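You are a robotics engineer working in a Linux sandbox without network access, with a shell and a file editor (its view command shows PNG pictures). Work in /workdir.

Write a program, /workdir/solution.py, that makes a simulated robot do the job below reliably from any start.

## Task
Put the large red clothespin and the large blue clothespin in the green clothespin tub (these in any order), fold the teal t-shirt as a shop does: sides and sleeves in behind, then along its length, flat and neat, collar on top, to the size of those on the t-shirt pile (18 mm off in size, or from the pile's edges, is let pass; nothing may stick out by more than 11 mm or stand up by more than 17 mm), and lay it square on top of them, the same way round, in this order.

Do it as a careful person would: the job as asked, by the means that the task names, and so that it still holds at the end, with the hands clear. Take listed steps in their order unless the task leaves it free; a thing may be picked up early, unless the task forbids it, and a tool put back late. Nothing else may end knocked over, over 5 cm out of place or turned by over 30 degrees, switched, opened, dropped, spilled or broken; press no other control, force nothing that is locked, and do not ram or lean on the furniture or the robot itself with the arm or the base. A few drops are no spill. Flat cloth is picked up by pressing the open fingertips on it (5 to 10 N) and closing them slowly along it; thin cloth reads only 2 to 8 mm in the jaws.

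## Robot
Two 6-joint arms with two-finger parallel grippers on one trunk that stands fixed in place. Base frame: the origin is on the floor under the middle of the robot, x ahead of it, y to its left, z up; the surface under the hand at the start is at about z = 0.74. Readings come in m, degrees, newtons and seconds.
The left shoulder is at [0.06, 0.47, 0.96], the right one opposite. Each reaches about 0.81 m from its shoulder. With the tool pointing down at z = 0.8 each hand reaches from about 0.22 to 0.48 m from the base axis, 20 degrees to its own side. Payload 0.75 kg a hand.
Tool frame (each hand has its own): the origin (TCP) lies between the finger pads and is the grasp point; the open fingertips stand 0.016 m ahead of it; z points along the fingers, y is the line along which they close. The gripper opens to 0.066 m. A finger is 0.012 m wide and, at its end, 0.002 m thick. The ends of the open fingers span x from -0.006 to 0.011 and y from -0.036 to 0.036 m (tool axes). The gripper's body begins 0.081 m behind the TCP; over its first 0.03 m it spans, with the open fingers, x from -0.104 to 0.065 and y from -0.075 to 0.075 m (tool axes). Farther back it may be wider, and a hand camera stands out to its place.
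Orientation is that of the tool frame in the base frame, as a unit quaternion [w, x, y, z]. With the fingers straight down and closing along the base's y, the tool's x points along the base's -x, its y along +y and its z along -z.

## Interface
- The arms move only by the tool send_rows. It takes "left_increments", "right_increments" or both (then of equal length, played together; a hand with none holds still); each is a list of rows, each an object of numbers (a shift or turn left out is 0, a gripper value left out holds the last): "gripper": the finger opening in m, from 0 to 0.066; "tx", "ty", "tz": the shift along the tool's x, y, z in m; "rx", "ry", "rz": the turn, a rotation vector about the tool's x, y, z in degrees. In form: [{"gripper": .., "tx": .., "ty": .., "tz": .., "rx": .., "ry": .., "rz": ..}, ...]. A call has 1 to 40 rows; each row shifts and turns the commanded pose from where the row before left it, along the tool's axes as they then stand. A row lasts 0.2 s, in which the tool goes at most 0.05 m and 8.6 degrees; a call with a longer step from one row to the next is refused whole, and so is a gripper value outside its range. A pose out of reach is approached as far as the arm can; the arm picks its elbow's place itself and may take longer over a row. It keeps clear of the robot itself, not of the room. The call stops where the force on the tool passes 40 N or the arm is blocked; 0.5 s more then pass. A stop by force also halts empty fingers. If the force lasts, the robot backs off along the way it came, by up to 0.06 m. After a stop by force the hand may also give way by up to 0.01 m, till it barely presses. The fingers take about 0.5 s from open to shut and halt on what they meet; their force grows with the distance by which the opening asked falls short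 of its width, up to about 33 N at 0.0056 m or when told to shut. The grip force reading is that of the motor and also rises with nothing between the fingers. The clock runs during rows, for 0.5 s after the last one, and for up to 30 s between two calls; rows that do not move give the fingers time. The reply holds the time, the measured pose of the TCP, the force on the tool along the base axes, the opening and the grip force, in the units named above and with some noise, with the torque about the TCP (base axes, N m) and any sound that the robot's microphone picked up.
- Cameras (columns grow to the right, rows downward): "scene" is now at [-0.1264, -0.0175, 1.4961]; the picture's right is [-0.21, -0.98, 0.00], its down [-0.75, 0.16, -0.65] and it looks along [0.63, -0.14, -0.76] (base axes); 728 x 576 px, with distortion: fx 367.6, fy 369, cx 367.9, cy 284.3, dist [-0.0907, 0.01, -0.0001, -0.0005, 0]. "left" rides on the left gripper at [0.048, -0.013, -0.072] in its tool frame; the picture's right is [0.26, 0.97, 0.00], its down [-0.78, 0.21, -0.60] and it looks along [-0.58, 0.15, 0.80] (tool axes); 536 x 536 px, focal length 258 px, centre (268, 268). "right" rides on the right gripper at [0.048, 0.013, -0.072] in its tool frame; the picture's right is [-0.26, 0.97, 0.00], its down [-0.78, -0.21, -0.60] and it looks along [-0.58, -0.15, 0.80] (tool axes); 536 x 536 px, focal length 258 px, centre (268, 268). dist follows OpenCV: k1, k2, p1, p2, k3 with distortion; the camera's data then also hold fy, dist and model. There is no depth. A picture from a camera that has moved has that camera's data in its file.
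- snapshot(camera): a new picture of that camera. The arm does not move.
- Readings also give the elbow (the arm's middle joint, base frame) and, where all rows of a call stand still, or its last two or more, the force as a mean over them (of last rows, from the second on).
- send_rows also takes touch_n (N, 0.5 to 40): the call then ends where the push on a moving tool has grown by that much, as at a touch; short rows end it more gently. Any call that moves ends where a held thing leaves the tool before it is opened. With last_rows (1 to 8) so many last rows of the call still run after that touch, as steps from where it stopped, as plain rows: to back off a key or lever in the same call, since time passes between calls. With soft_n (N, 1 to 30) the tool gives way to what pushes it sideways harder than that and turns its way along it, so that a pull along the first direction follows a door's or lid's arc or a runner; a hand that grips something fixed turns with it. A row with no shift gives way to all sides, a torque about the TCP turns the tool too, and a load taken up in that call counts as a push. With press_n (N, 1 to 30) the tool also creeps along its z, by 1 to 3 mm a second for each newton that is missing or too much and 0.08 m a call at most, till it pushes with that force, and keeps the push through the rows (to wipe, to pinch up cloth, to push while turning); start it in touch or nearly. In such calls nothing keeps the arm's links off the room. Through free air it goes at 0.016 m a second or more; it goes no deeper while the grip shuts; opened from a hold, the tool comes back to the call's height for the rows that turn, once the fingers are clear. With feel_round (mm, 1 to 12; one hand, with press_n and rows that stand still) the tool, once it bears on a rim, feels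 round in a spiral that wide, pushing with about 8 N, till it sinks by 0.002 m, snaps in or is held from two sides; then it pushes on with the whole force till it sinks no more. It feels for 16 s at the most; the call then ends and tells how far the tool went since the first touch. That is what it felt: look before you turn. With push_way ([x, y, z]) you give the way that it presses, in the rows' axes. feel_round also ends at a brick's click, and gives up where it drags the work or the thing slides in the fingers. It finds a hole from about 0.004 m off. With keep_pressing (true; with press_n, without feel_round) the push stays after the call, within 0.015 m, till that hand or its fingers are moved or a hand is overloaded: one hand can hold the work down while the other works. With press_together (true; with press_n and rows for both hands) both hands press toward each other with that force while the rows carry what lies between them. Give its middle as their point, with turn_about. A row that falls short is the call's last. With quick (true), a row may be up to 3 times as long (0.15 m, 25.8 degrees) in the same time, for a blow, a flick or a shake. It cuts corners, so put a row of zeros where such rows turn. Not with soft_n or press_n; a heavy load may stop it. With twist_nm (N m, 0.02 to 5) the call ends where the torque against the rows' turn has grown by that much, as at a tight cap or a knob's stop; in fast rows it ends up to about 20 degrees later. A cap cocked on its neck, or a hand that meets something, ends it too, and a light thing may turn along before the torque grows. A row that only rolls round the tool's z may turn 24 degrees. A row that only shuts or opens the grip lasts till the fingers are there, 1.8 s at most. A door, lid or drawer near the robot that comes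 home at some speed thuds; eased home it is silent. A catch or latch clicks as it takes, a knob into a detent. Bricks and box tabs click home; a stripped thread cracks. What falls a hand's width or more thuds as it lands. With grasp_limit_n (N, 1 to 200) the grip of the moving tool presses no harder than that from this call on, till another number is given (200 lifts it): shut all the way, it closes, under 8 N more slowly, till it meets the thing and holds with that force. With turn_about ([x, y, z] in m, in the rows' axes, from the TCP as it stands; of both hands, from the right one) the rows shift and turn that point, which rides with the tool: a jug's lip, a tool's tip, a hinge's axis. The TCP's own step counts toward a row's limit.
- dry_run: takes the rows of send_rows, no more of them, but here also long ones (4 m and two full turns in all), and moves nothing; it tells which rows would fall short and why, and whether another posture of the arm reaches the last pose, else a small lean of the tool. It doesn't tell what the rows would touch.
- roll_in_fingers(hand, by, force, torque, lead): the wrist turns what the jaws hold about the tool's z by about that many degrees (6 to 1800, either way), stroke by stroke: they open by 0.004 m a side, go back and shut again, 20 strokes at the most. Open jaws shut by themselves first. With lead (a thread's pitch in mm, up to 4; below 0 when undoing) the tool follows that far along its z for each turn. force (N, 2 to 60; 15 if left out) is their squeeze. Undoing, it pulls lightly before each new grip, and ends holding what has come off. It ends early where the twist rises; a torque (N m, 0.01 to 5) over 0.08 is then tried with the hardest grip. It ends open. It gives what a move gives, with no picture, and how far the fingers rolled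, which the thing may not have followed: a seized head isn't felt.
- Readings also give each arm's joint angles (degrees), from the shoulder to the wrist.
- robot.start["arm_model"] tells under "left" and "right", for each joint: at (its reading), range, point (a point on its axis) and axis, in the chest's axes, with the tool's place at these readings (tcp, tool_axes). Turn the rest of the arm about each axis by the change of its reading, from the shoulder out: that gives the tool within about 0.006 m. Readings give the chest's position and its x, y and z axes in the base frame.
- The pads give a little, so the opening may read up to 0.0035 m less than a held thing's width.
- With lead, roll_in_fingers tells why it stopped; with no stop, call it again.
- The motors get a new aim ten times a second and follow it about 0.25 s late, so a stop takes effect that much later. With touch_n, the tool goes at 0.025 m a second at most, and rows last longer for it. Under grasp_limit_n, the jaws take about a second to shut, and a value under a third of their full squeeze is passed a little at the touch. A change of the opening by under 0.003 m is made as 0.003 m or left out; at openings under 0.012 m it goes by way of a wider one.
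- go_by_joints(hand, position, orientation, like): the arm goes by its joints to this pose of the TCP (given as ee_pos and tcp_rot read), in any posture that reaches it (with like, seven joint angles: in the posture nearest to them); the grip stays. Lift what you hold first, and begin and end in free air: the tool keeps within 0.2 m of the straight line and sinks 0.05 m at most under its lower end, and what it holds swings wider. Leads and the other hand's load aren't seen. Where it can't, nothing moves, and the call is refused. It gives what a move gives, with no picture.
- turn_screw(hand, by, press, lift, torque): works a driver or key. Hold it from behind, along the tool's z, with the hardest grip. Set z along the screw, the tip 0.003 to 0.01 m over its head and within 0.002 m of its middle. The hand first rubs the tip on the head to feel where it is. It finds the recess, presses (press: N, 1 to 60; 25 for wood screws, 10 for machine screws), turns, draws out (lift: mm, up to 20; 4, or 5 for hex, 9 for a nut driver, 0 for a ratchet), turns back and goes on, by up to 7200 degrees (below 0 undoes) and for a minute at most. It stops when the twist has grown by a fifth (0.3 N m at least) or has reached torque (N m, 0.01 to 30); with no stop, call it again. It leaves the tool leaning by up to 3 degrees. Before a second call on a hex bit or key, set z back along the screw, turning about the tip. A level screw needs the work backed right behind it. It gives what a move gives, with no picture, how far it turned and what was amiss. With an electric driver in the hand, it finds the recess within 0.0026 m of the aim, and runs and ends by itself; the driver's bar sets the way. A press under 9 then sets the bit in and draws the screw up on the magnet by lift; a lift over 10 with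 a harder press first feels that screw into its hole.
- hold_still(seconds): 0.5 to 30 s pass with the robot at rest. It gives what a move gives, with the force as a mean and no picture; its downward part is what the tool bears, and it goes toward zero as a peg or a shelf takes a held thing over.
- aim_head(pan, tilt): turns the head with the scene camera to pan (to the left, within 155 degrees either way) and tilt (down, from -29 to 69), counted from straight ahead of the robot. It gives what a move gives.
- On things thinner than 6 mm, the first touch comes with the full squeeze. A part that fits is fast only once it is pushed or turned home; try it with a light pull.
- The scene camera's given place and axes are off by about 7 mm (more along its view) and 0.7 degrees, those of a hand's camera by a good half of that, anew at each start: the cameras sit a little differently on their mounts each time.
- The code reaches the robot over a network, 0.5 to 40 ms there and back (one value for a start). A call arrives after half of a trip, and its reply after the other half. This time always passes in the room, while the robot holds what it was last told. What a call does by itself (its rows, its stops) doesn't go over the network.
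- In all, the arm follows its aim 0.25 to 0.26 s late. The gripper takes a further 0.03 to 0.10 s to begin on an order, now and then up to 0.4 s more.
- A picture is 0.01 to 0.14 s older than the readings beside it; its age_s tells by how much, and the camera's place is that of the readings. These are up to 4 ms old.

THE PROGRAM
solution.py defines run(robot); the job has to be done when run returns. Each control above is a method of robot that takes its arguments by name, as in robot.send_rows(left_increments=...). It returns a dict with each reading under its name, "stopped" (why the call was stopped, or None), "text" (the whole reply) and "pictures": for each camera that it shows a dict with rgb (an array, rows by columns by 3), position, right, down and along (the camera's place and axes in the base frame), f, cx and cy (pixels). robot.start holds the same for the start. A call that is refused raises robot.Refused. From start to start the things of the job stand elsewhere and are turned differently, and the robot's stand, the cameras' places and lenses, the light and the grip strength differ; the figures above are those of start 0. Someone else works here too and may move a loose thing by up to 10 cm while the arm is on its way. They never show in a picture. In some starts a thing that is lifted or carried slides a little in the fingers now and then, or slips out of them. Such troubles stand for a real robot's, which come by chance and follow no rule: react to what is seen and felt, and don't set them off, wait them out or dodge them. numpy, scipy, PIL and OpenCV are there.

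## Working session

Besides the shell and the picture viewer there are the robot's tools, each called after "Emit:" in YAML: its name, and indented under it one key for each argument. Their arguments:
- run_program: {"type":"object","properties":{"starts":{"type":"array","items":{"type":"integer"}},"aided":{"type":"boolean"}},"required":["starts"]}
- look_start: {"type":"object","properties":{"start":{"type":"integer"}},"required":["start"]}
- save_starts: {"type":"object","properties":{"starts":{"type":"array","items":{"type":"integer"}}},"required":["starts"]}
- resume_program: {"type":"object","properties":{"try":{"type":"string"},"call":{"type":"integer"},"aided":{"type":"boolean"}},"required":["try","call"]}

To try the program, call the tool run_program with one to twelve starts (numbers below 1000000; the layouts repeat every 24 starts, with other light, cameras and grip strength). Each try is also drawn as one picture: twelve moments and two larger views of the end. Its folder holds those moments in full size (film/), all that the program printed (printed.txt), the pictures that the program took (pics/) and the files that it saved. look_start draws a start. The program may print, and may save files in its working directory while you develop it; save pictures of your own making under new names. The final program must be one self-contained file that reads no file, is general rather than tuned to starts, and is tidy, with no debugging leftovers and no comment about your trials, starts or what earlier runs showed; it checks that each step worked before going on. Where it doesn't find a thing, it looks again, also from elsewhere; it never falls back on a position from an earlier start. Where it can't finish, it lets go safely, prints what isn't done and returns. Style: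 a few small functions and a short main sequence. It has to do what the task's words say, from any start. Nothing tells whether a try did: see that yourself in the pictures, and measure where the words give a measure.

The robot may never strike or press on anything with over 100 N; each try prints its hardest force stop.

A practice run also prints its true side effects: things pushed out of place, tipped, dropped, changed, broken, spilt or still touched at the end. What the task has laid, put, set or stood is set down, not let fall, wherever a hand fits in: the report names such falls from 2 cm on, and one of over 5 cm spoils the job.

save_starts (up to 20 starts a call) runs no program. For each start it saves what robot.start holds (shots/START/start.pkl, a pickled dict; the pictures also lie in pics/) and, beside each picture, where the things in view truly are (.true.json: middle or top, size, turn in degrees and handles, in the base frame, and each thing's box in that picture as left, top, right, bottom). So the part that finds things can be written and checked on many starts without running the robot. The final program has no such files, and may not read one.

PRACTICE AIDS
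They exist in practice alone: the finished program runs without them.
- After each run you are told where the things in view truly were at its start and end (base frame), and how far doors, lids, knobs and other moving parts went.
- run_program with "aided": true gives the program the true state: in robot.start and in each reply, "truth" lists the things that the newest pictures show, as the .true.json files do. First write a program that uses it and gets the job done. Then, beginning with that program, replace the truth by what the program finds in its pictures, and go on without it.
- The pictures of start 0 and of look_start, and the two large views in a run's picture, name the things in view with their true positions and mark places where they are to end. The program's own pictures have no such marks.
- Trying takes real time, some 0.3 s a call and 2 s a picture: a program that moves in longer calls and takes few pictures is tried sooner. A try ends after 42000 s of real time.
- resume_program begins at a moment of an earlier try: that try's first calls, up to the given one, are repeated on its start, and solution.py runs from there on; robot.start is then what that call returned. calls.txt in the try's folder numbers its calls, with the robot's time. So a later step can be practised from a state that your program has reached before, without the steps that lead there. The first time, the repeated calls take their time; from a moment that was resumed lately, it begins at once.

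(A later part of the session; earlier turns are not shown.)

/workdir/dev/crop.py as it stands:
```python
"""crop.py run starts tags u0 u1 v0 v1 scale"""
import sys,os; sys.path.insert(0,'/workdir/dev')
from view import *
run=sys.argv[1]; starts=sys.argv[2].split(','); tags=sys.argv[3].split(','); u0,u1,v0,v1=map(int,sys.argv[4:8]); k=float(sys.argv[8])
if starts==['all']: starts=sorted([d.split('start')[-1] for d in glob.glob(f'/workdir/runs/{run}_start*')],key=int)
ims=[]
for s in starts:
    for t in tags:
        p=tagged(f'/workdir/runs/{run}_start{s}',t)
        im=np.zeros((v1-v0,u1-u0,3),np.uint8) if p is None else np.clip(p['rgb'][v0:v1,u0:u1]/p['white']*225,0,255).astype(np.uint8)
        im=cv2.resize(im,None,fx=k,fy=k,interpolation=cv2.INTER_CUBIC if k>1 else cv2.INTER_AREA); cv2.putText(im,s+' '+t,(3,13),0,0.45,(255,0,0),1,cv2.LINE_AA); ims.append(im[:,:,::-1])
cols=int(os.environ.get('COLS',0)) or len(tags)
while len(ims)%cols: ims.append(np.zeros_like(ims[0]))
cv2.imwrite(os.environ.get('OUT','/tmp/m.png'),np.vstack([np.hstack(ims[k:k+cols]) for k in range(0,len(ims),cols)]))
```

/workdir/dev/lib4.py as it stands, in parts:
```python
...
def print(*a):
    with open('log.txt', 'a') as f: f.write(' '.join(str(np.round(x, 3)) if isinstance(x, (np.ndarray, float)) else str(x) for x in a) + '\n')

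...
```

View /tmp/a.png

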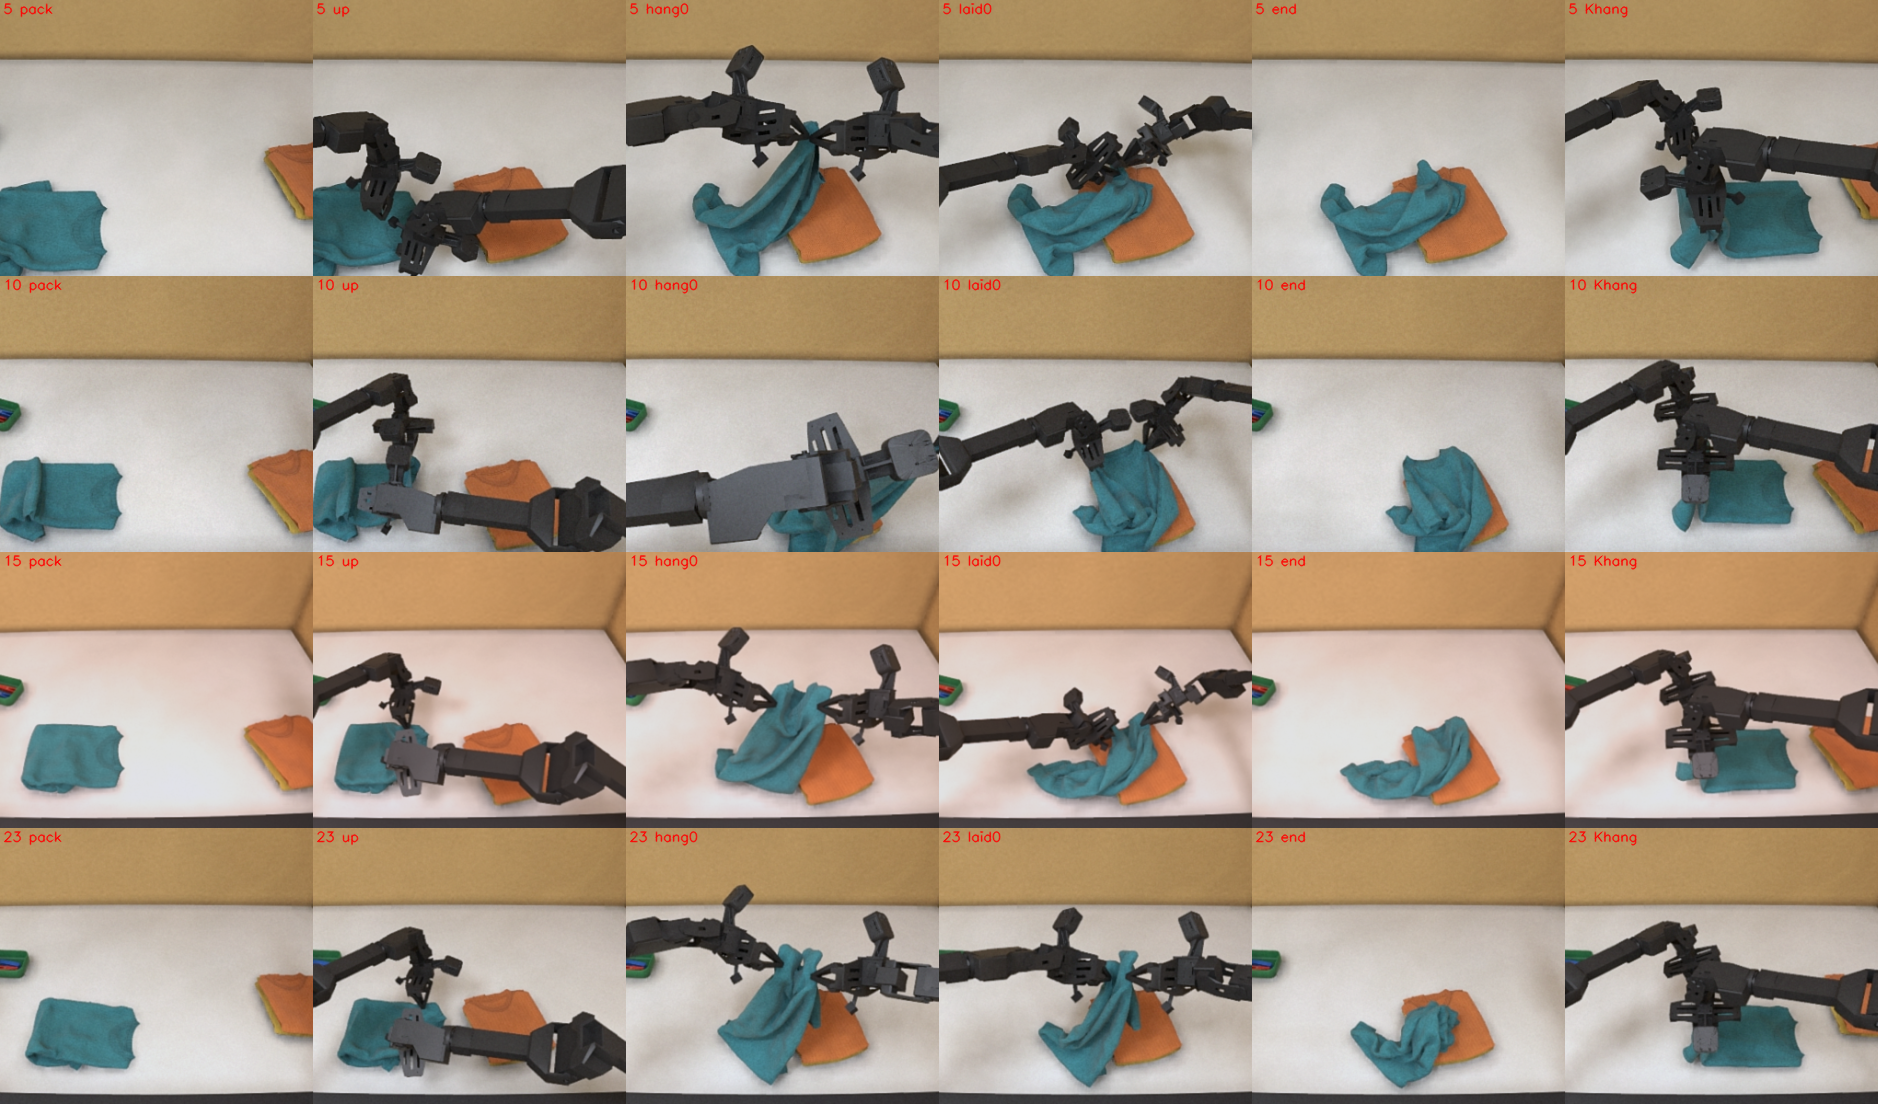

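```bash
cd /workdir; ls runs/017_start0 | tr '\n' ' '; echo; ls runs/015_start0 | tr '\n' ' '; echo; ls runs/016_start0 | tr '\n' ' '; echo; sed -n '/^def run/,$p' dev/e017.py; grep -h -E "^(variant|pinched M)" runs/017_start*/log.txt | cut -c1-100 | tr '\n' ';'
```

```text
calls.txt film film.png log.txt pics printed.txt solution.py tag_Mhang.npz tag_Mhangr.npz tag_Ml.npz tag_Mlaid.npz tag_Mprel.npz tag_Mprer.npz tag_Mr.npz tag_Mup.npz tag_R.npz tag_Z0.npz tag_Z00l.npz tag_Z00prel.npz tag_Z00prer.npz tag_Z00r.npz tag_Z0hang.npz tag_Z0mid.npz tag_end.npz tag_end2.npz tag_endr0.npz tag_endr1.npz tag_flat.npz tag_hang.npz tag_hangb.npz tag_heap.npz tag_lay1.npz tag_p0.npz tag_p1.npz tag_start.npz tag_stretch.npz 
calls.txt film film.png log.txt pics printed.txt solution.py tag_Mhang.npz tag_Mhangr.npz tag_Ml.npz tag_Mprel.npz tag_Mprer.npz tag_Mr.npz tag_Mup.npz tag_R.npz tag_Thang.npz tag_Thangr.npz tag_Tl.npz tag_Tprel.npz tag_Tprer.npz tag_Tr.npz tag_Tup.npz tag_Z0.npz tag_Z00l.npz tag_Z00prel.npz tag_Z00prer.npz tag_Z00r.npz tag_Z0hang.npz tag_Z0mid.npz tag_Z1.npz tag_Z10l.npz tag_Z10prel.npz tag_Z10prer.npz tag_Z10r.npz tag_Z1hang.npz tag_Z1mid.npz tag_end.npz tag_endr.npz tag_flat.npz tag_hang.npz tag_hangb.npz tag_heap.npz tag_lay1.npz tag_p0.npz tag_p1.npz tag_pack.npz tag_pack2.npz tag_start.npz tag_stretch.npz 
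calls.txt film film.png log.txt pics printed.txt solution.py tag_Mhang.npz tag_Mhangr.npz tag_Ml.npz tag_Mlaid.npz tag_Mprel.npz tag_Mprer.npz tag_Mr.npz tag_Mup.npz tag_R.npz tag_Thang.npz tag_Tl.npz tag_Tlaid.npz tag_Tprel.npz tag_Tprer.npz tag_Tr.npz tag_Tup.npz tag_Z0.npz tag_Z00l.npz tag_Z00prel.npz tag_Z00prer.npz tag_Z00r.npz tag_Z0hang.npz tag_Z0mid.npz tag_end.npz tag_endr.npz tag_flat.npz tag_hang.npz tag_hangb.npz tag_heap.npz tag_lay1.npz tag_p0.npz tag_p1.npz tag_pack.npz tag_pack2.npz tag_start.npz tag_stretch.npz 
def run(robot):
    A = Arms(robot); A.off = {}
    T = {t['name']: t for t in robot.start['truth']}
    k = STARTS.index(LAYOUT[tuple(T['peg tub']['top'][:2])])
    plan = VARIANTS[k]; print('variant', plan)
    A.call('aim_head', pan=0, tilt=46)
    park(A)
    pic = A.snap(tag='start'); view = top_view(pic, 0.752); front = table_front(pic)
    seen = [GRID[largest(colour_mask(view, c) * (GRID[..., 1] < 0.42) * (GRID[..., 1] > -0.1)) > 0].mean(0) for c in ('red', 'blue')]
    A.fix = at(np.mean([T[f'large {c} clothespin']['centre'][:2] for c in ('red', 'blue')], 0) - np.mean(seen, 0), 0); print('fix', A.fix, 'front', front)
    near = max(0.285, front + A.fix[0] + 0.025)
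    clear_table(A, T); park(A, ['left'])
    open_by_sleeves(A)
    pic = open_by_hem(A)
    pic = turn_across(A, pic, near, 0.19)
    e = -0.172
    for i in range(2):
        pic = z_fold(A, pic, near + 0.21, 0.39 if plan[0] == 'D' else 0.33, e, 0, f'Z{i}', 0.042, i > 0)
        o, ang, half, length = strip_frame(cloth(pic), -90, 0.04, 0.36); print('Z result', e, 2 * half, ang, length)
        if abs(2 * half - 0.204) < 0.015 or length < 0.46: break
        e += np.clip(2 * (2 * half - 0.204), -0.03, 0.03) * (2 * half < 0.235 or 0.5)
    if length < 0.46: return
    if plan[0] == 'D':
        c, yaw, pic = bring_pile(A, near + 0.11, 0.012)
        lay_across(A, pic, 0.048, plan == 'D2', c - unit(yaw) * L / 2, yaw, 0.781)
    else:
        edge = at([near - 0.005, 0.13], 0); yaws = {h: 0 for h in HANDS}; leans = {'left': 20, 'right': 42}
        if plan == 'T1': lay_across(A, pic, 0.048, True, edge, 0, TABLE)
        else:
            pins, ang = ridge(A, pic) if plan == 'T2' else sides(pic, 0.245, 0.035 if k < 6 else 0.047)[:2]
            grips = grip_along(A, pins, ang, {'left': ang - 90, 'right': ang + 90}, leans, 0.066, 0.006 if plan == 'T2' else 0.012, 'M')
            lay_along(A, grips, ang, edge, 0, TABLE, 'M')
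        A.snap(tag='pack')
        c, yaw, pic = bring_pile(A, near + 0.12, 0.03)
        C, o, ang, widths, length = packet(pic); u, v = unit(ang), unit(ang + 90)
        pins = {h: o + v * s * 0.055 + u * (ends(C, o, u, v, s * 0.055)[0] + 0.014) for h, s in SIDE.items()}
        grips = grip_along(A, pins, ang, {h: ang - 90 * s for h, s in SIDE.items()}, {'left': 42, 'right': 28}, 0.05, 0.008, 'T', pic)
        lay_along(A, grips, ang, c - unit(yaw) * L / 2, yaw, 0.781, 'T')
    packet(A.snap(tag='end'), 0.795)
    for i, d in enumerate((-0.03, 0.03)):
        A.play(dict(right=reach('right', at(c - unit(yaw) * 0.10 + unit(yaw + 90) * d, 0.93), yaw), right_grip=0.066)); A.snap('right', f'endr{i}')
    for d in (-0.07, 0.07):
        P = reach('right', at(c - unit(yaw) * 0.095 + unit(yaw + 90) * d, 0.795), yaw)
        A.play(dict(right=moved('right', P, UP * 0.07), right_grip=0.045), dict(right=P, step=0.02), dict(rows=1), dict(right=moved('right', P, UP * 0.07)))
    park(A); A.snap(tag='end2')
variant D1;pinched M [0.0042, 0.0038];variant D2;pinched M [0.0072, 0.005];variant T1;pinched M [0.0041, 0.0065];variant D2;pinched M [0.0042, 0.0061];variant T2;pinched M [0.0067, 0.0075];variant T4;pinched M [0.0065, 0.0043];variant T1;pinched M [0.0041, 0.0052];variant T2;pinched M [0.0053, 0.0085];variant T4;pinched M [0.0059, 0.0054];variant D1;pinched M [0.0064, 0.0037];variant D2;pinched M [0.0046, 0.0057];variant T2;pinched M [0.0054, 0.0051];
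```

```bash
cd /workdir; OUT=/tmp/a.png COLS=6 python3 dev/crop.py 017 all Z0,Mhang,end 200 560 110 410 0.87; sed -n '/^def sides/,/^def lay_along/p' dev/e017.py
```

```text
def sides(pic, g, deep):
    C = cloth(pic, TABLE + 0.008); o, ang, half, length = strip_frame(C, -90, 0.08, 0.36); print('strip', o, ang, half, length)
    u, v = unit(ang), unit(ang + 90); along = length - g
    edge = dict(zip(HANDS[::-1], ends(C, o, v, u, along)))
    return {h: o + u * along + v * (edge[h] - s * deep) for h, s in SIDE.items()}, ang, 2 * half

def lay_across(A, pic, deep, anchored, edge, yaw, top):
    pins, ang, width = sides(pic, 0.215, deep); w = unit(yaw)
    grips, bent = sweep(A, pic, pins, ang, deep, anchored, 'M')
    m, leg = carrier(A, grips, ang, False, bent); low = {'left': 22, 'right': 28}
    A.play(leg(m, 0.82, ang, low), leg(m, 1.02, ang, low)); A.snap(tag='Mup')
    mid = at([0.45, 0.02], 0)
    A.play(leg([0.43, 0.07], 1.04, -45, 45), leg(mid, top + 0.29, yaw, 68))
    tighten(A, leg, mid, top + 0.29, yaw, 68, most=width - 0.025); A.snap(tag='Mhang'); A.snap('right', 'Mhangr')
    end = edge + w * 0.04
    A.play(leg(end + w * 0.25, top + 0.29, yaw, 68), dict(rows=2), *[leg(end + w * x, top + z, yaw, min(68, 44 + (top + z - 0.76) * 330), 0.022) for x, z in ((0.25, 0.24), (0.225, 0.19), (0.16, 0.14), (0.08, 0.075), (0.02, 0.03), (0, 0.016))])
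    A.snap(tag='Mlaid')
    A.play({**{h: shifted(A.cmd[h], UP * 0.004) for h in HANDS}, 'left_grip': 0.018, 'right_grip': 0.018, 'rows': 2},
           {**{h: shifted(A.cmd[h], UP * 0.006 + unit(yaw + 90) * s * ((width - A.span) / 2 + 0.015)) for h, s in SIDE.items()}, 'step': 0.012})
    park(A)

def ridge(A, pic):
    pins, ang, width = sides(pic, 0.245, 0.012)
    P = {h: square(h, at(p, 0.76), ang + 90 - 90 * SIDE[h]) for h, p in pins.items()}
    pinch(A, P, 0.045, scene=pic, tag='E', thick=0.008)
    m, leg = carrier(A, dict(A.cmd), ang, False); A.span += 0.004
    A.play(leg(m, TABLE + 0.075, ang, 0, 0.02), dict(rows=1), leg(m, TABLE + 0.04, ang, 0, 0.02))
    A.play({'left_grip': 0.03, 'right_grip': 0.03, 'rows': 2}, leg(m, TABLE + 0.11, ang, 0)); A.snap('left', 'Eridge')
    return {h: pins[h] - unit(ang + 90) * s * 0.04 + A.off[h] for h, s in SIDE.items()}, ang

def grip_along(A, pins, ang, yaws, leans, opening, press, tag, pic=None):
    P = {h: holding(h, pose_at(p, yaws[h], leans[h], ang - 90 * SIDE[h]), at(p, TABLE), 0, 0, ang) for h, p in pins.items()}
    pinch(A, {h: np.r_[at(pins[h], 0.76), p[3:]] for h, p in P.items()}, opening, press, tag=tag, thick=0.02 if pic is None else 0.012, scene=pic)
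    return dict(A.cmd)

def lay_along(A, grips, ang, edge, yaw, top, tag):
```

View /tmp/a.png

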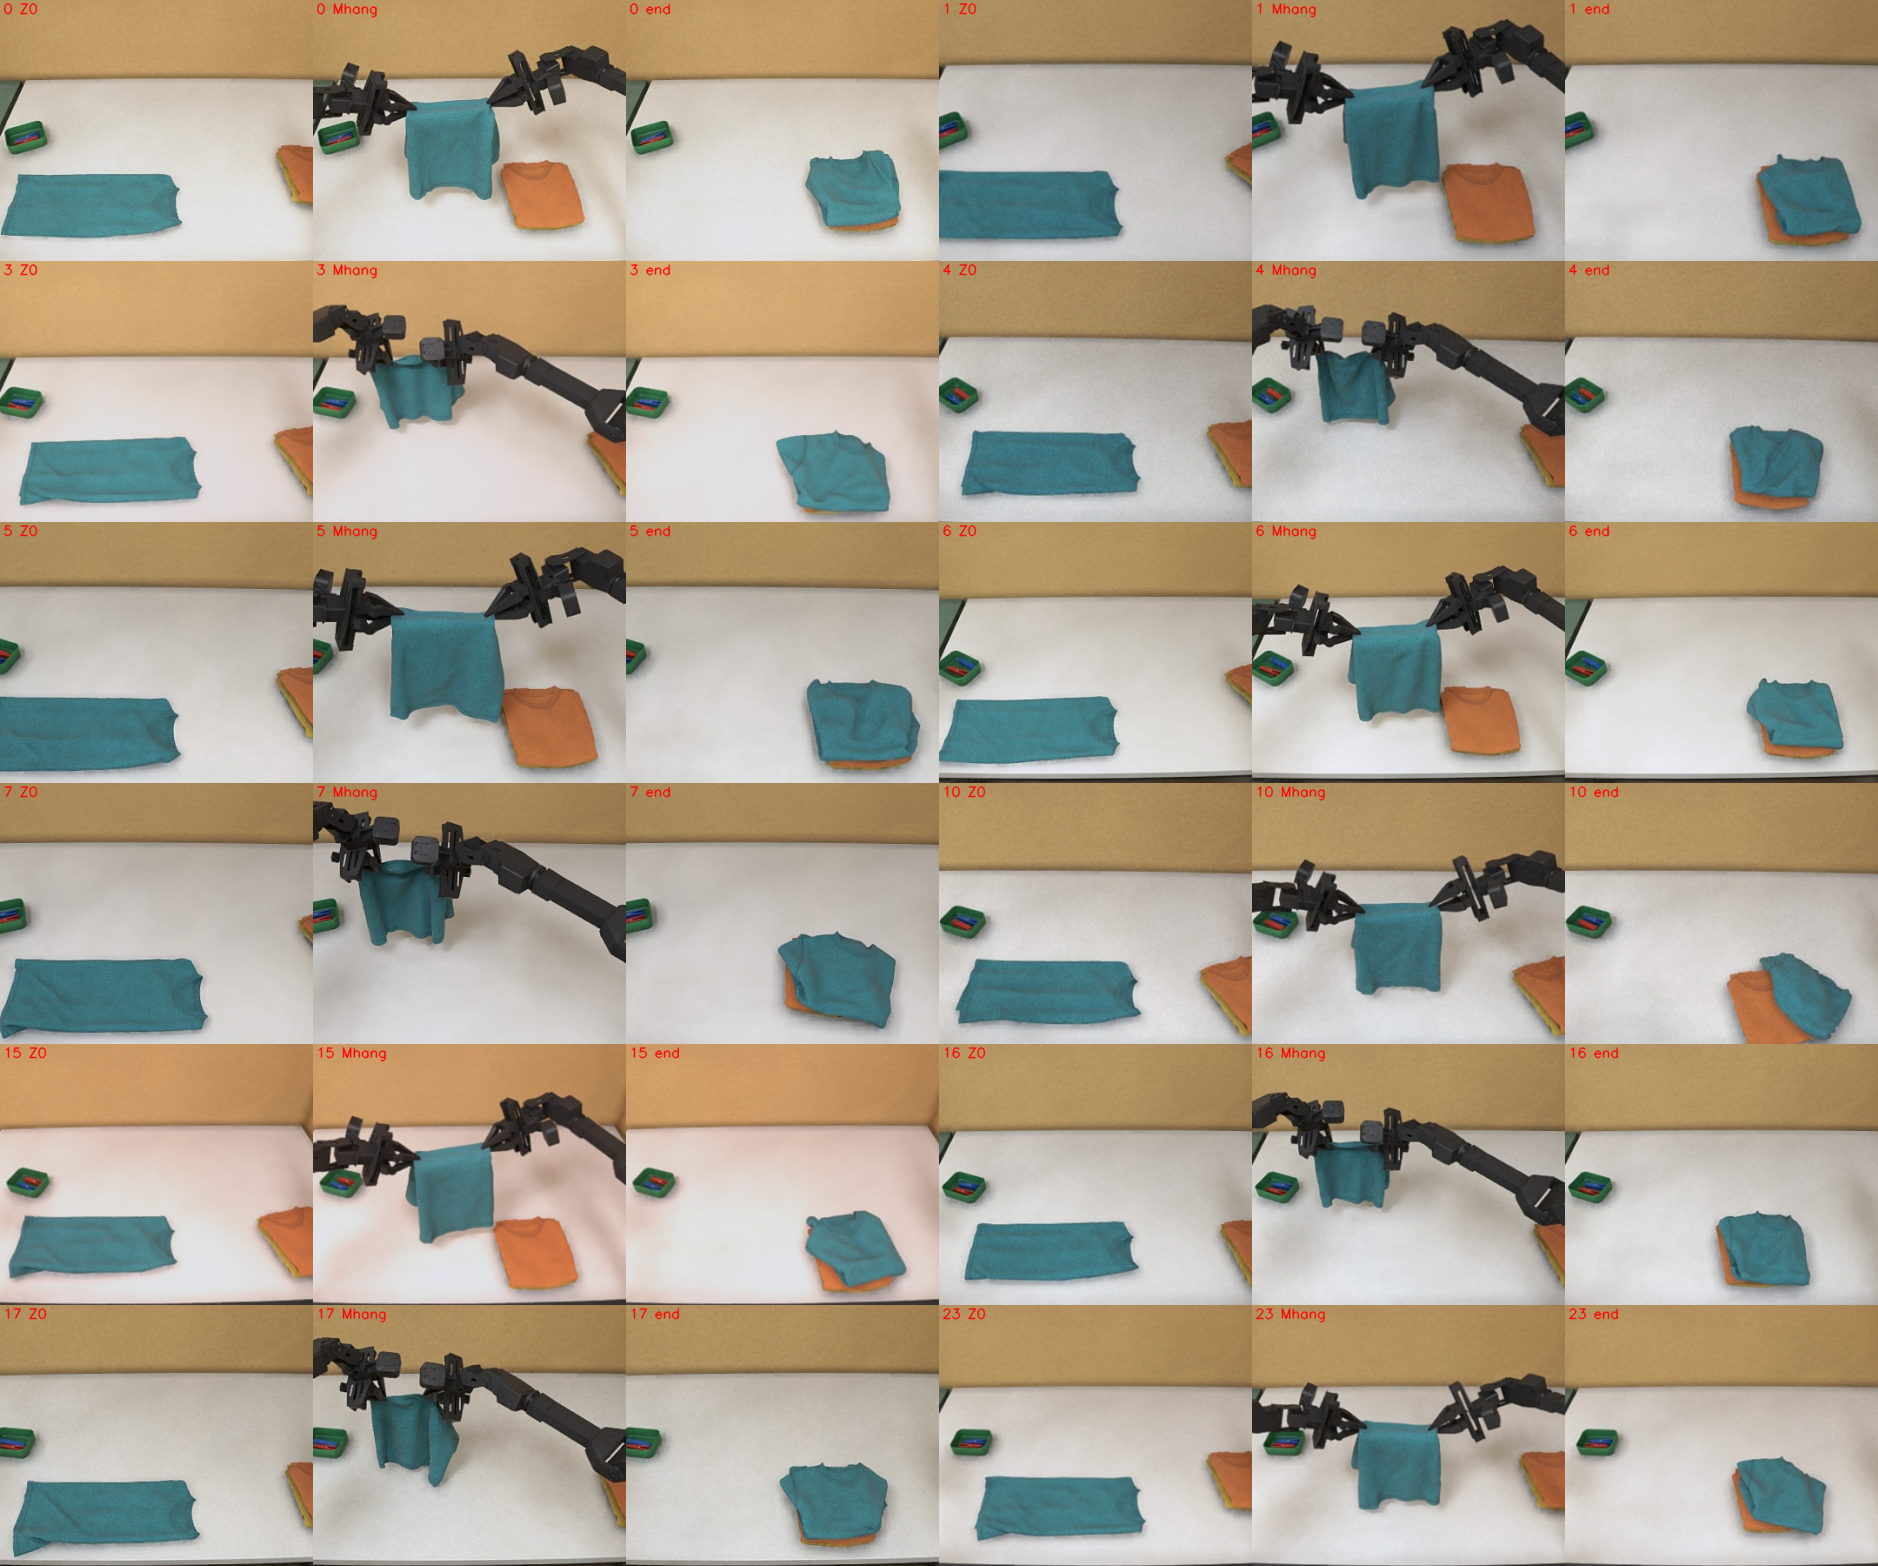

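```bash
cd /workdir; for s in 0 1 3 4 5 6 7 10 15 16 17 23; do echo -n "$s: "; grep -h -E "snap scene (Z0|pack|end|end2) " runs/017_start$s/log.txt | sed -E 's/own=.*top=/top=/' | cut -c1-140 | tr '\n' ';'; echo; done; for s in 5 15 23; do grep -h -E "snap scene (strip|tuck|pack) " runs/019_start$s/log.txt | cut -c1-330; done; OUT=/tmp/a.png COLS=8 python3 dev/crop.py 019 1,10,15,16,23 Kprel,Kl,Kprer,Kr,Mprel,Ml,Mprer,Mr 100 440 170 500 0.69
```

```text
0: #52 snap scene Z0 top=0.762 ;#82 snap scene end top=0.847 [[0.301, -0.133, 0.785], [0.328, -0.327, 0.794], [0.518, -0.352, 0.804], [0.533, -0.111, 0.782]];#90 snap scene end2 top=0.847 [[0.296, -0.137, 0.799], [0.326, -0.329, 0.793], [0.517, -0.352, 0.804], [0.532, -0.111, 0.782]];
1: #52 snap scene Z0 top=0.763 ;#84 snap scene end top=0.826 [[0.291, -0.168, 0.791], [0.293, -0.335, 0.796], [0.512, -0.347, 0.788], [0.533, -0.181, 0.79]];#92 snap scene end2 top=0.825 [[0.29, -0.166, 0.787], [0.29, -0.336, 0.79], [0.511, -0.347, 0.788], [0.533, -0.18, 0.79]];
3: #53 snap scene Z0 top=0.764 ;#77 snap scene pack top=0.784 [[0.259, 0.035, 0.761], [0.464, -0.01, 0.746], [0.474, 0.285, 0.756], [0.273, 0.244, 0.751]];#102 snap scene end top=0.816 [[0.25, -0.28, 0.792], [0.44, -0.323, 0.756], [0.453, -0.01, 0.802], [0.273, -0.058, 0.789]];#110 snap scene end2 top=0.813 [[0.25, -0.281, 0.769], [0.439, -0.322, 0.756], [0.452, -0.01, 0.803], [0.266, -0.065, 0.782]];
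4: #56 snap scene Z0 top=0.761 ;#71 snap scene pack top=0.78 [[0.274, 0.04, 0.759], [0.493, -0.018, 0.755], [0.504, 0.235, 0.752], [0.307, 0.225, 0.758]];#96 snap scene end top=0.818 [[0.287, -0.084, 0.793], [0.276, -0.27, 0.794], [0.467, -0.339, 0.758], [0.511, -0.082, 0.767]];#104 snap scene end2 top=0.818 [[0.263, -0.261, 0.789], [0.467, -0.339, 0.759], [0.51, -0.083, 0.767], [0.286, -0.085, 0.794]];
5: #52 snap scene Z0 top=0.769 ;#81 snap scene end top=0.813 [[0.308, -0.115, 0.781], [0.322, -0.326, 0.788], [0.517, -0.335, 0.768], [0.535, -0.104, 0.77]];#89 snap scene end2 top=0.813 [[0.307, -0.117, 0.789], [0.322, -0.325, 0.787], [0.517, -0.335, 0.768], [0.535, -0.104, 0.77]];
6: #52 snap scene Z0 top=0.762 ;#86 snap scene end top=0.825 [[0.303, -0.333, 0.792], [0.513, -0.37, 0.748], [0.562, -0.154, 0.78], [0.318, -0.15, 0.794]];#94 snap scene end2 top=0.821 [[0.301, -0.332, 0.786], [0.513, -0.37, 0.748], [0.561, -0.154, 0.78], [0.318, -0.149, 0.793]];
7: #52 snap scene Z0 top=0.765 ;#76 snap scene pack top=0.792 [[0.26, 0.226, 0.763], [0.265, 0.02, 0.759], [0.492, 0.029, 0.752], [0.45, 0.272, 0.748]];#102 snap scene end top=0.819 [[0.307, -0.263, 0.76], [0.506, -0.333, 0.75], [0.569, -0.077, 0.783], [0.358, -0.061, 0.788]];#110 snap scene end2 top=0.819 [[0.307, -0.263, 0.759], [0.507, -0.333, 0.75], [0.569, -0.077, 0.783], [0.357, -0.061, 0.787]];
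10: #52 snap scene Z0 top=0.763 ;#80 snap scene pack top=0.789 [[0.275, 0.196, 0.752], [0.293, 0.004, 0.761], [0.498, 0.019, 0.75], [0.497, 0.249, 0.753]];#105 snap scene end top=0.823 [[0.233, -0.262, 0.8], [0.387, -0.385, 0.746], [0.53, -0.168, 0.741], [0.47, -0.139, 0.782]];#113 snap scene end2 top=0.822 [[0.229, -0.26, 0.792], [0.387, -0.386, 0.746], [0.529, -0.168, 0.741], [0.47, -0.139, 0.783]];
15: #52 snap scene Z0 top=0.765 ;#86 snap scene end top=0.825 [[0.233, -0.191, 0.801], [0.28, -0.353, 0.778], [0.493, -0.317, 0.754], [0.454, -0.1, 0.791]];#94 snap scene end2 top=0.82 [[0.23, -0.191, 0.794], [0.285, -0.356, 0.781], [0.493, -0.317, 0.754], [0.46, -0.104, 0.798]];
16: #52 snap scene Z0 top=0.763 ;#76 snap scene pack top=0.789 [[0.274, 0.227, 0.761], [0.287, 0.024, 0.755], [0.525, 0.064, 0.751], [0.464, 0.259, 0.757]];#101 snap scene end top=0.817 [[0.276, -0.069, 0.796], [0.272, -0.259, 0.778], [0.51, -0.252, 0.779], [0.485, -0.033, 0.785]];#109 snap scene end2 top=0.817 [[0.274, -0.069, 0.788], [0.271, -0.256, 0.765], [0.51, -0.252, 0.779], [0.485, -0.033, 0.785]];
17: #52 snap scene Z0 top=0.765 ;#67 snap scene pack top=0.782 [[0.298, 0.041, 0.753], [0.482, -0.029, 0.745], [0.493, 0.245, 0.773], [0.294, 0.222, 0.758]];#92 snap scene end top=0.815 [[0.297, -0.086, 0.788], [0.315, -0.27, 0.796], [0.544, -0.274, 0.745], [0.522, -0.056, 0.786]];#100 snap scene end2 top=0.815 [[0.297, -0.085, 0.79], [0.315, -0.271, 0.79], [0.544, -0.274, 0.745], [0.522, -0.056, 0.786]];
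23: #52 snap scene Z0 top=0.765 ;#80 snap scene pack top=0.783 [[0.272, 0.178, 0.754], [0.278, -0.003, 0.749], [0.504, 0.002, 0.762], [0.456, 0.239, 0.776]];#106 snap scene end top=0.819 [[0.281, -0.26, 0.789], [0.479, -0.343, 0.744], [0.568, -0.11, 0.768], [0.337, -0.093, 0.786]];#114 snap scene end2 top=0.819 [[0.28, -0.259, 0.781], [0.479, -0.344, 0.744], [0.568, -0.11, 0.768], [0.337, -0.094, 0.786]];
#49 snap scene strip own=[[0.439, 0.184, 0.742], [0.358, 0.181, 0.742], [0.453, -0.17, 0.743], [0.347, -0.194, 0.745]] neck=[0.4, -0.286, 0.742] open=0.53 top=0.761 
#61 snap scene tuck own=[[0.494, 0.052, 0.75], [0.231, 0.066, 0.742], [0.452, -0.16, 0.744], [0.346, -0.184, 0.745]] neck=[0.4, -0.275, 0.742] open=0.48 top=0.78 
#77 snap scene pack own=[[0.472, 0.173, 0.748], [0.22, 0.222, 0.744], [0.418, 0.161, 0.741], [0.309, 0.142, 0.745]] neck=[0.363, 0.052, 0.742] open=0.33 top=0.814 [[0.221, 0.237, 0.747], [0.271, 0.052, 0.749], [0.463, 0.067, 0.752], [0.436, 0.33, 0.762]]
#49 snap scene strip own=[[0.45, 0.193, 0.742], [0.333, 0.161, 0.742], [0.431, -0.185, 0.741], [0.342, -0.184, 0.746]] neck=[0.413, -0.29, 0.742] open=0.54 top=0.765 
#61 snap scene tuck own=[[0.451, 0.002, 0.744], [0.324, 0.04, 0.742], [0.423, -0.163, 0.741], [0.332, -0.158, 0.746]] neck=[0.4, -0.265, 0.742] open=0.42 top=0.776 
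#76 snap scene pack own=[[0.457, 0.118, 0.745], [0.341, 0.13, 0.742], [0.443, 0.108, 0.741], [0.349, 0.131, 0.755]] neck=[0.414, 0.028, 0.742] open=0.31 top=0.784 [[0.305, 0.28, 0.762], [0.301, 0.032, 0.75], [0.502, 0.036, 0.753], [0.497, 0.277, 0.756]]
#49 snap scene strip own=[[0.446, 0.183, 0.742], [0.358, 0.176, 0.742], [0.453, -0.176, 0.741], [0.353, -0.191, 0.751]] neck=[0.393, -0.288, 0.742] open=0.52 top=0.762 
#61 snap scene tuck own=[[0.466, 0.02, 0.745], [0.336, 0.029, 0.741], [0.446, -0.155, 0.741], [0.344, -0.165, 0.751]] neck=[0.381, -0.263, 0.742] open=0.43 top=0.781 
#76 snap scene pack own=[[0.465, 0.124, 0.746], [0.34, 0.124, 0.747], [0.448, 0.111, 0.741], [0.35, 0.105, 0.753]] neck=[0.377, 0.006, 0.742] open=0.33 top=0.79 [[0.287, 0.02, 0.742], [0.478, 0.006, 0.756], [0.502, 0.283, 0.753], [0.304, 0.281, 0.77]]
```

View /tmp/a.png

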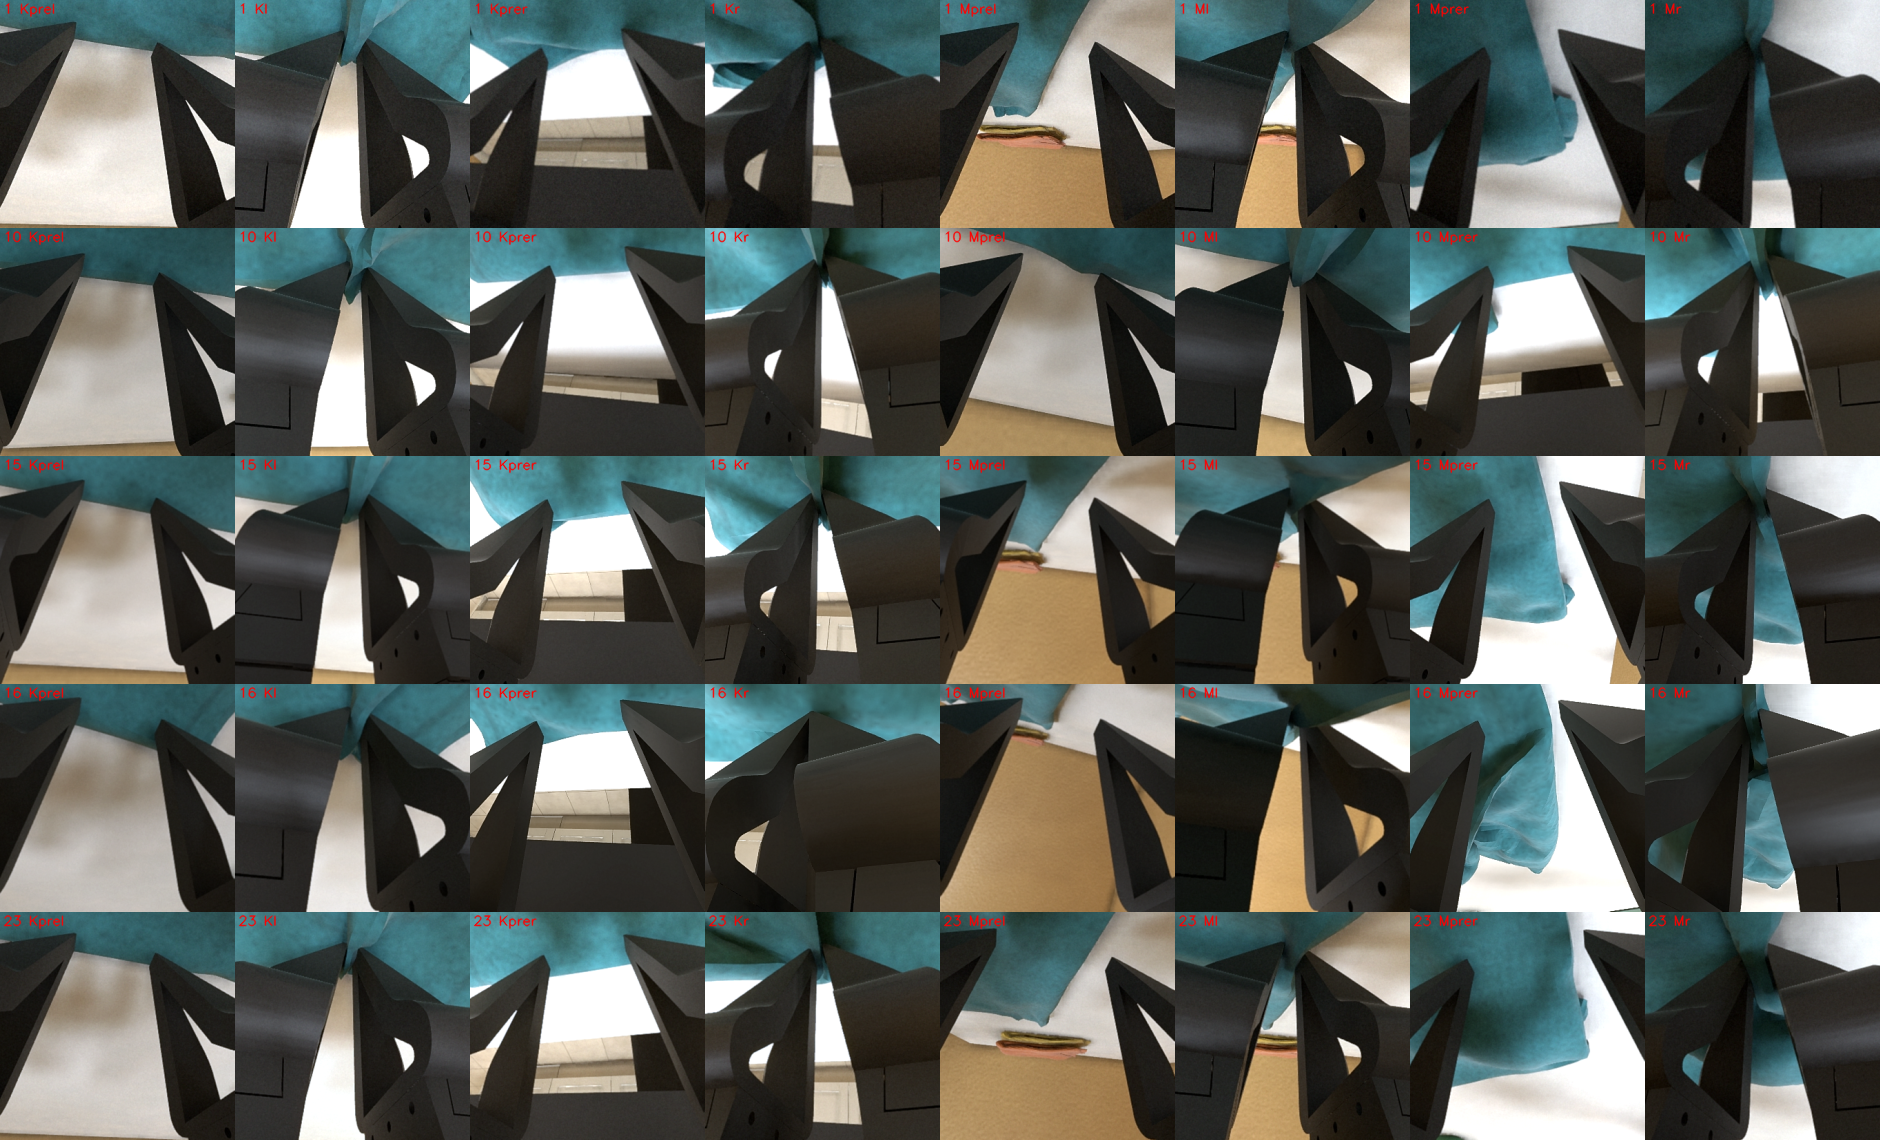

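```bash
cd /workdir; sed -n '/^def sweep/,/^def sides/p' dev/e017.py; sed -n '/^def bring_pile/,/^$/p' dev/e017.py; cat dev/t.py dev/fake.py; OUT=/tmp/a.png COLS=5 python3 dev/crop.py 017 1,6,15 Mprer,Mr,Mhangr,endr0,endr1 0 536 0 536 0.68; OUT=/tmp/b.png COLS=4 python3 dev/crop.py 017 1,6,15 Mup,Mhang,Mlaid,end 250 560 130 400 1.45; python3 -c "
import cv2,numpy as np
a=cv2.imread('/tmp/a.png');b=cv2.imread('/tmp/b.png');print(a.shape,b.shape)"
```

```text
def sweep(A, pic, pins, ang, deep, anchored, tag):
    v = unit(ang + 90); opening = 0.066; grips = {}
    def pose(h, w, z, tilt):
        s = SIDE[h]; p = at(pins[h] + v * s * w / 2, z)
        return landed(holding(h, pose_at(p, ang + 90 - 90 * s, 20 * (s > 0), ang), p, 0, tilt, ang - 90 * s, 0), w, z)
    for hands in (['right'], ['left']) if anchored else (HANDS,):
        first, last = (-1, 0) if anchored else (8, 22)
        fix = hover(A, pic, {h: pose(h, opening, TABLE, first) for h in hands}, {h: pins[h] + v * SIDE[h] * deep for h in hands}, opening, tag)
        at_ = lambda w, z, **k: {**{h: shifted(pose(h, w, z, last + (first - last) * w / opening), fix[h]) for h in hands}, **{h + '_grip': w for h in hands}, **k}
        A.play(at_(opening, TABLE + 0.015), at_(opening, TABLE - 0.006, step=0.012))
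        z = {h: A.pose(h)[2] - A.cmd[h][2] for h in hands}; print('contact', z)
        for h in hands: fix[h] = fix[h] + UP * np.clip(z[h] - 0.008, -0.004, 0.008)
        z = TABLE - (0.008 if anchored else 0.001)
        A.play(at_(0.05, z, rows=2), at_(0.03, z, rows=2), at_(0.014, z, rows=2), at_(0.0, z - 0.002))
        for h in hands: A.snap(h, tag + h[0]); grips[h] = A.cmd[h]
        if hands == ['right']: A.play(dict(right=holding('right', grips['right'], tips(grips['right']) + UP * 0.016 - v * 0.01, 0, 28, ang + 90, 0)))
    print('pinched', tag, [A.width(h) for h in HANDS])
    return grips, (0 if anchored else 22)

def carrier(A, grips, ang, along, bent=0):
    a, b = (tips(grips[h]) for h in HANDS); A.span = (a - b) @ unit(ang + 90); skew = (a - b) @ unit(ang)
    def leg(p, z, to, bend, step=0.03):
        bends = bend if isinstance(bend, dict) else {h: bend for h in HANDS}
        return {**{h: holding(h, grips[h], at(at(p, 0) + (unit(to + 90) * A.span + unit(to) * skew) * s / 2, z), to - ang, bends[h] - bent, to if along else to - 90 * s) for h, s in SIDE.items()}, 'step': step}
    return (a + b) / 2, leg

def tighten(A, leg, *where, most):
    gap = lambda: np.linalg.norm(tips(A.pose('left')) - tips(A.pose('right')))
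    while A.span < most:
        A.span += 0.012; A.play(leg(*where)); print('tighten', A.span, gap())
        if A.span - gap() > 0.022: break
    A.span = min(gap() + 0.003, A.span)

def sides(pic, g, deep):
def bring_pile(A, x, gap):
    c, yaw, pic = see_pile(A, 'p0'); left = cloth(pic)[:, 1].min() - gap
    for i in range(2):
        goal = np.array([x, left - W / 2, 0])
        if abs(c[1] - goal[1]) < 0.02: break
        push_pile(A, c, yaw, goal, 0, 15)
        c, yaw, pic = see_pile(A, 'p1')
    return c, yaw, pic

import sys,glob; sys.path[:0]=['/workdir','/workdir/dev']
from fake import *
from view import tagged
import solution, cv2
S=solution
S.offset=lambda *a: np.zeros(3)
base=tagged('/workdir/runs/013_start0','flat')
def synth(poly,pile=None):
    p=dict(base); im=np.zeros_like(p['rgb']); im[:]=p['white'].astype(np.uint8)
    uv=S.project(p,np.c_[poly,np.full(len(poly),0.745)]); cv2.fillPoly(im,[(uv*16).astype(np.int32)],(70,150,150),shift=4)
    if pile is not None:
        q=np.array([pile+S.unit(Y)[:2]*a*0.122+S.unit(Y+90)[:2]*b*0.107 for a,b in ((1,1),(1,-1),(-1,-1),(-1,1))])
        cv2.fillPoly(im,[(S.project(p,np.c_[q,np.full(4,0.78)])*16).astype(np.int32)],(225,115,50),shift=4)
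    p['rgb']=im; return p
half=[(0,0.172),(0.26,0.172),(0.255,0.2),(0.36,0.25),(0.415,0.165),(0.447,0.1075),(0.48,0.055),(0.466,0.02)]
sh=np.array(half+[(u,-v) for u,v in half[::-1]])
def pics(cam,tag):
    tr=None; pile=np.array([0.42,-0.45]); poly=np.array([[0.9,0],[0.91,0],[0.9,0.01]])
    if tag=='hang': tr=[dict(name='teal t',own_corners=[[0.343,0.081,0.894],[0.433,0.05,1.08],[0.42,-0.013,1.372],[0.435,0.0,0.894]],neck=[0,0,0],lies_open=0,top_z=0)]
    elif tag=='lay1': tr=[dict(name='teal t',own_corners=[[0.56,0.19,0.74],[0.62,-0.13,0.74],[0.42,-0.013,1.372],[0.435,0.0,0.894]],neck=[0.3,0,0],lies_open=0,top_z=0)]
    elif tag=='Hapex': tr=[dict(name='teal t',own_corners=[[0.35,0.11,0.8],[0.45,0.11,0.8]],neck=[0.39,-0.10,0.8],lies_open=0,top_z=0)]
    elif tag not in ('start','heap'): tr=[dict(name='x')]
    y0=S.VARIANTS[K][0]+0.012; plan='D'; d=S.VARIANTS[K][1]
    if tag=='flat': poly=np.c_[0.685-sh[:,0],sh[:,1]]
    if tag=='R': poly=np.c_[0.27+0.17+np.maximum(sh[:,1],-0.172),0.205-sh[:,0]]
    if tag=='B': poly=np.c_[0.285+0.1075+np.maximum(sh[:,1],-0.1075),y0-sh[:,0]]
    if tag in('strip','Z0','Z1','Z2','p0','p1'): poly=np.c_[0.29+0.1075+np.clip(sh[:,1],-0.1075,0.1075)*0.95,y0-sh[:,0]]
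    pk=np.c_[np.maximum(sh[:,0],0.236)-0.236,np.clip(sh[:,1],-0.1075,0.1075)]
    if tag in('H','Hapex'): poly=np.c_[0.3925+pk[:,1],0.13-pk[:,0] if plan=='H' else -0.13+pk[:,0]]
    if tag in('pack','packS','pack2','end') or tag in('p0','p1') and plan=='T': poly=np.array([0.6,0.08])-pk[:,:1]*S.unit(0)[:2]+pk[:,1:]*S.unit(90)[:2] if plan=='H' else pk*[1,1.05]+[0.28,0.13]
    if tag=='tuck': poly=np.c_[0.29+0.1075+np.clip(sh[:,1],-0.1075,0.1075)*0.95,y0+0.012-np.maximum(sh[:,0],d)]
    if tag in('pack','p0','p1'): poly=np.c_[0.3975+pk[:,1]*0.95,0.21-pk[:,0]]
    if tag=='p1': pile=np.array([0.40,-0.19])
    if tag and tag[:3] in('mid','lai','end'): poly=np.array([0.40,-0.16])+(pk[:,:1]-0.125)*S.unit(Y)[:2]+pk[:,1:]*S.unit(Y+90)[:2]
    if tag=='start': return tagged(f'/workdir/runs/013_start{N}','start'),None
    return synth(poly,pile),tr
for N,K in [(0,int(a)) for a in sys.argv[1:]]:
    Y=15; S.STARTS=[-1]*12; S.STARTS[K]=N
    R=Fake(N,pics); solution.run(R); print(K,R.r['t'])
"""Run solution.py against a kinematic stand-in that replays given pictures."""
import sys, pickle, json, os, numpy as np
sys.path.insert(0,'/workdir/dev'); from cam import load
from scipy.spatial.transform import Rotation as Rot
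class Fake:
    class Refused(Exception): pass
    def __init__(s,n,pics):
        s.start=pickle.load(open(f'/workdir/shots/{n}/start.pkl','rb')); s.truth=json.load(open(f'/workdir/shots/{n}/pics/000_scene.true.json'))['things']
        s.start['truth']=s.truth; s.r=dict(s.start); s.pics=pics; s.rows=0; s.tag=None
    def aim_head(s,**k): return s.r
    def send_rows(s,**k):
        s.r=dict(s.r); s.r['stopped']=None; s.r['text']=''
        for h in ('left','right'):
            rows=k.get(h+'_increments',[]); assert len(rows)<=40
            p=np.array(s.r[h+'_ee_pos'],float); R=Rot.from_quat(np.roll(s.r[h+'_tcp_rot'],-1))
            for row in rows:
                t=[row.get(a,0) for a in ('tx','ty','tz')]; w=[row.get(a,0) for a in ('rx','ry','rz')]
                assert np.linalg.norm(t)<=0.05 and np.linalg.norm(w)<=8.6,(t,w)
                p=p+R.apply(t); R=R*Rot.from_rotvec(w,degrees=True)
                if 'gripper' in row: assert 0<=row['gripper']<=0.066; s.r[h+'_grip_width']=max(row['gripper'],0.004)
                sh=np.array([0.06,0.47 if h=='left' else -0.47,0.96]); d=np.linalg.norm(p-R.apply([0,0,0.2])-sh)
                if d>0.596: print('FAR',h,np.round(p,3),round(d,3))
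                w=p-R.apply([0,0,0.2])-sh; yw=np.degrees(np.arctan2(w[1],w[0])); el=np.degrees(np.arcsin(w[2]/d)-np.arccos(min((d*d-0.0035)/(0.6*d),1)))
                F=Rot.from_euler('ZY',[yw,-(90+el)],degrees=True)*Rot.from_matrix(np.diag([-1.,1,-1])); q=(F.inv()*R).as_euler('ZYZ',degrees=True)
                if abs(q[0])>135 or q[1]<12 or q[1]>122 or abs(q[2])>171: print('WRIST',h,np.round(p,3),np.round(q),'t',s.r['t'])
                body=p+R.apply([[x,y,-0.081] for x in (-0.104,0.065) for y in (-0.075,0.075)])
                if body[:,2].min()<0.742: print('LOW',h,np.round(p,3),round(body[:,2].min(),3))
                if ((body[:,0]<0.17)&(body[:,2]<0.835)).any(): print('PLATE',h,np.round(p,3))
            s.r[h+'_ee_pos']=list(p); s.r[h+'_tcp_rot']=list(np.roll(R.as_quat(),1))
        s.rows+=max(len(v) for a,v in k.items() if a.endswith('increments')); s.r['t']=round(s.r['t']+0.5+0.2*max(len(v) for a,v in k.items() if a.endswith('increments')),1)
        return s.r
    def snapshot(s,camera):
        tag=sys._getframe(2).f_locals.get('tag')
        p,tr=s.pics(camera,tag)
        return {'pictures':{camera:p},'truth':tr or s.truth}
(1092, 1820, 3) (1176, 1800, 3)
```

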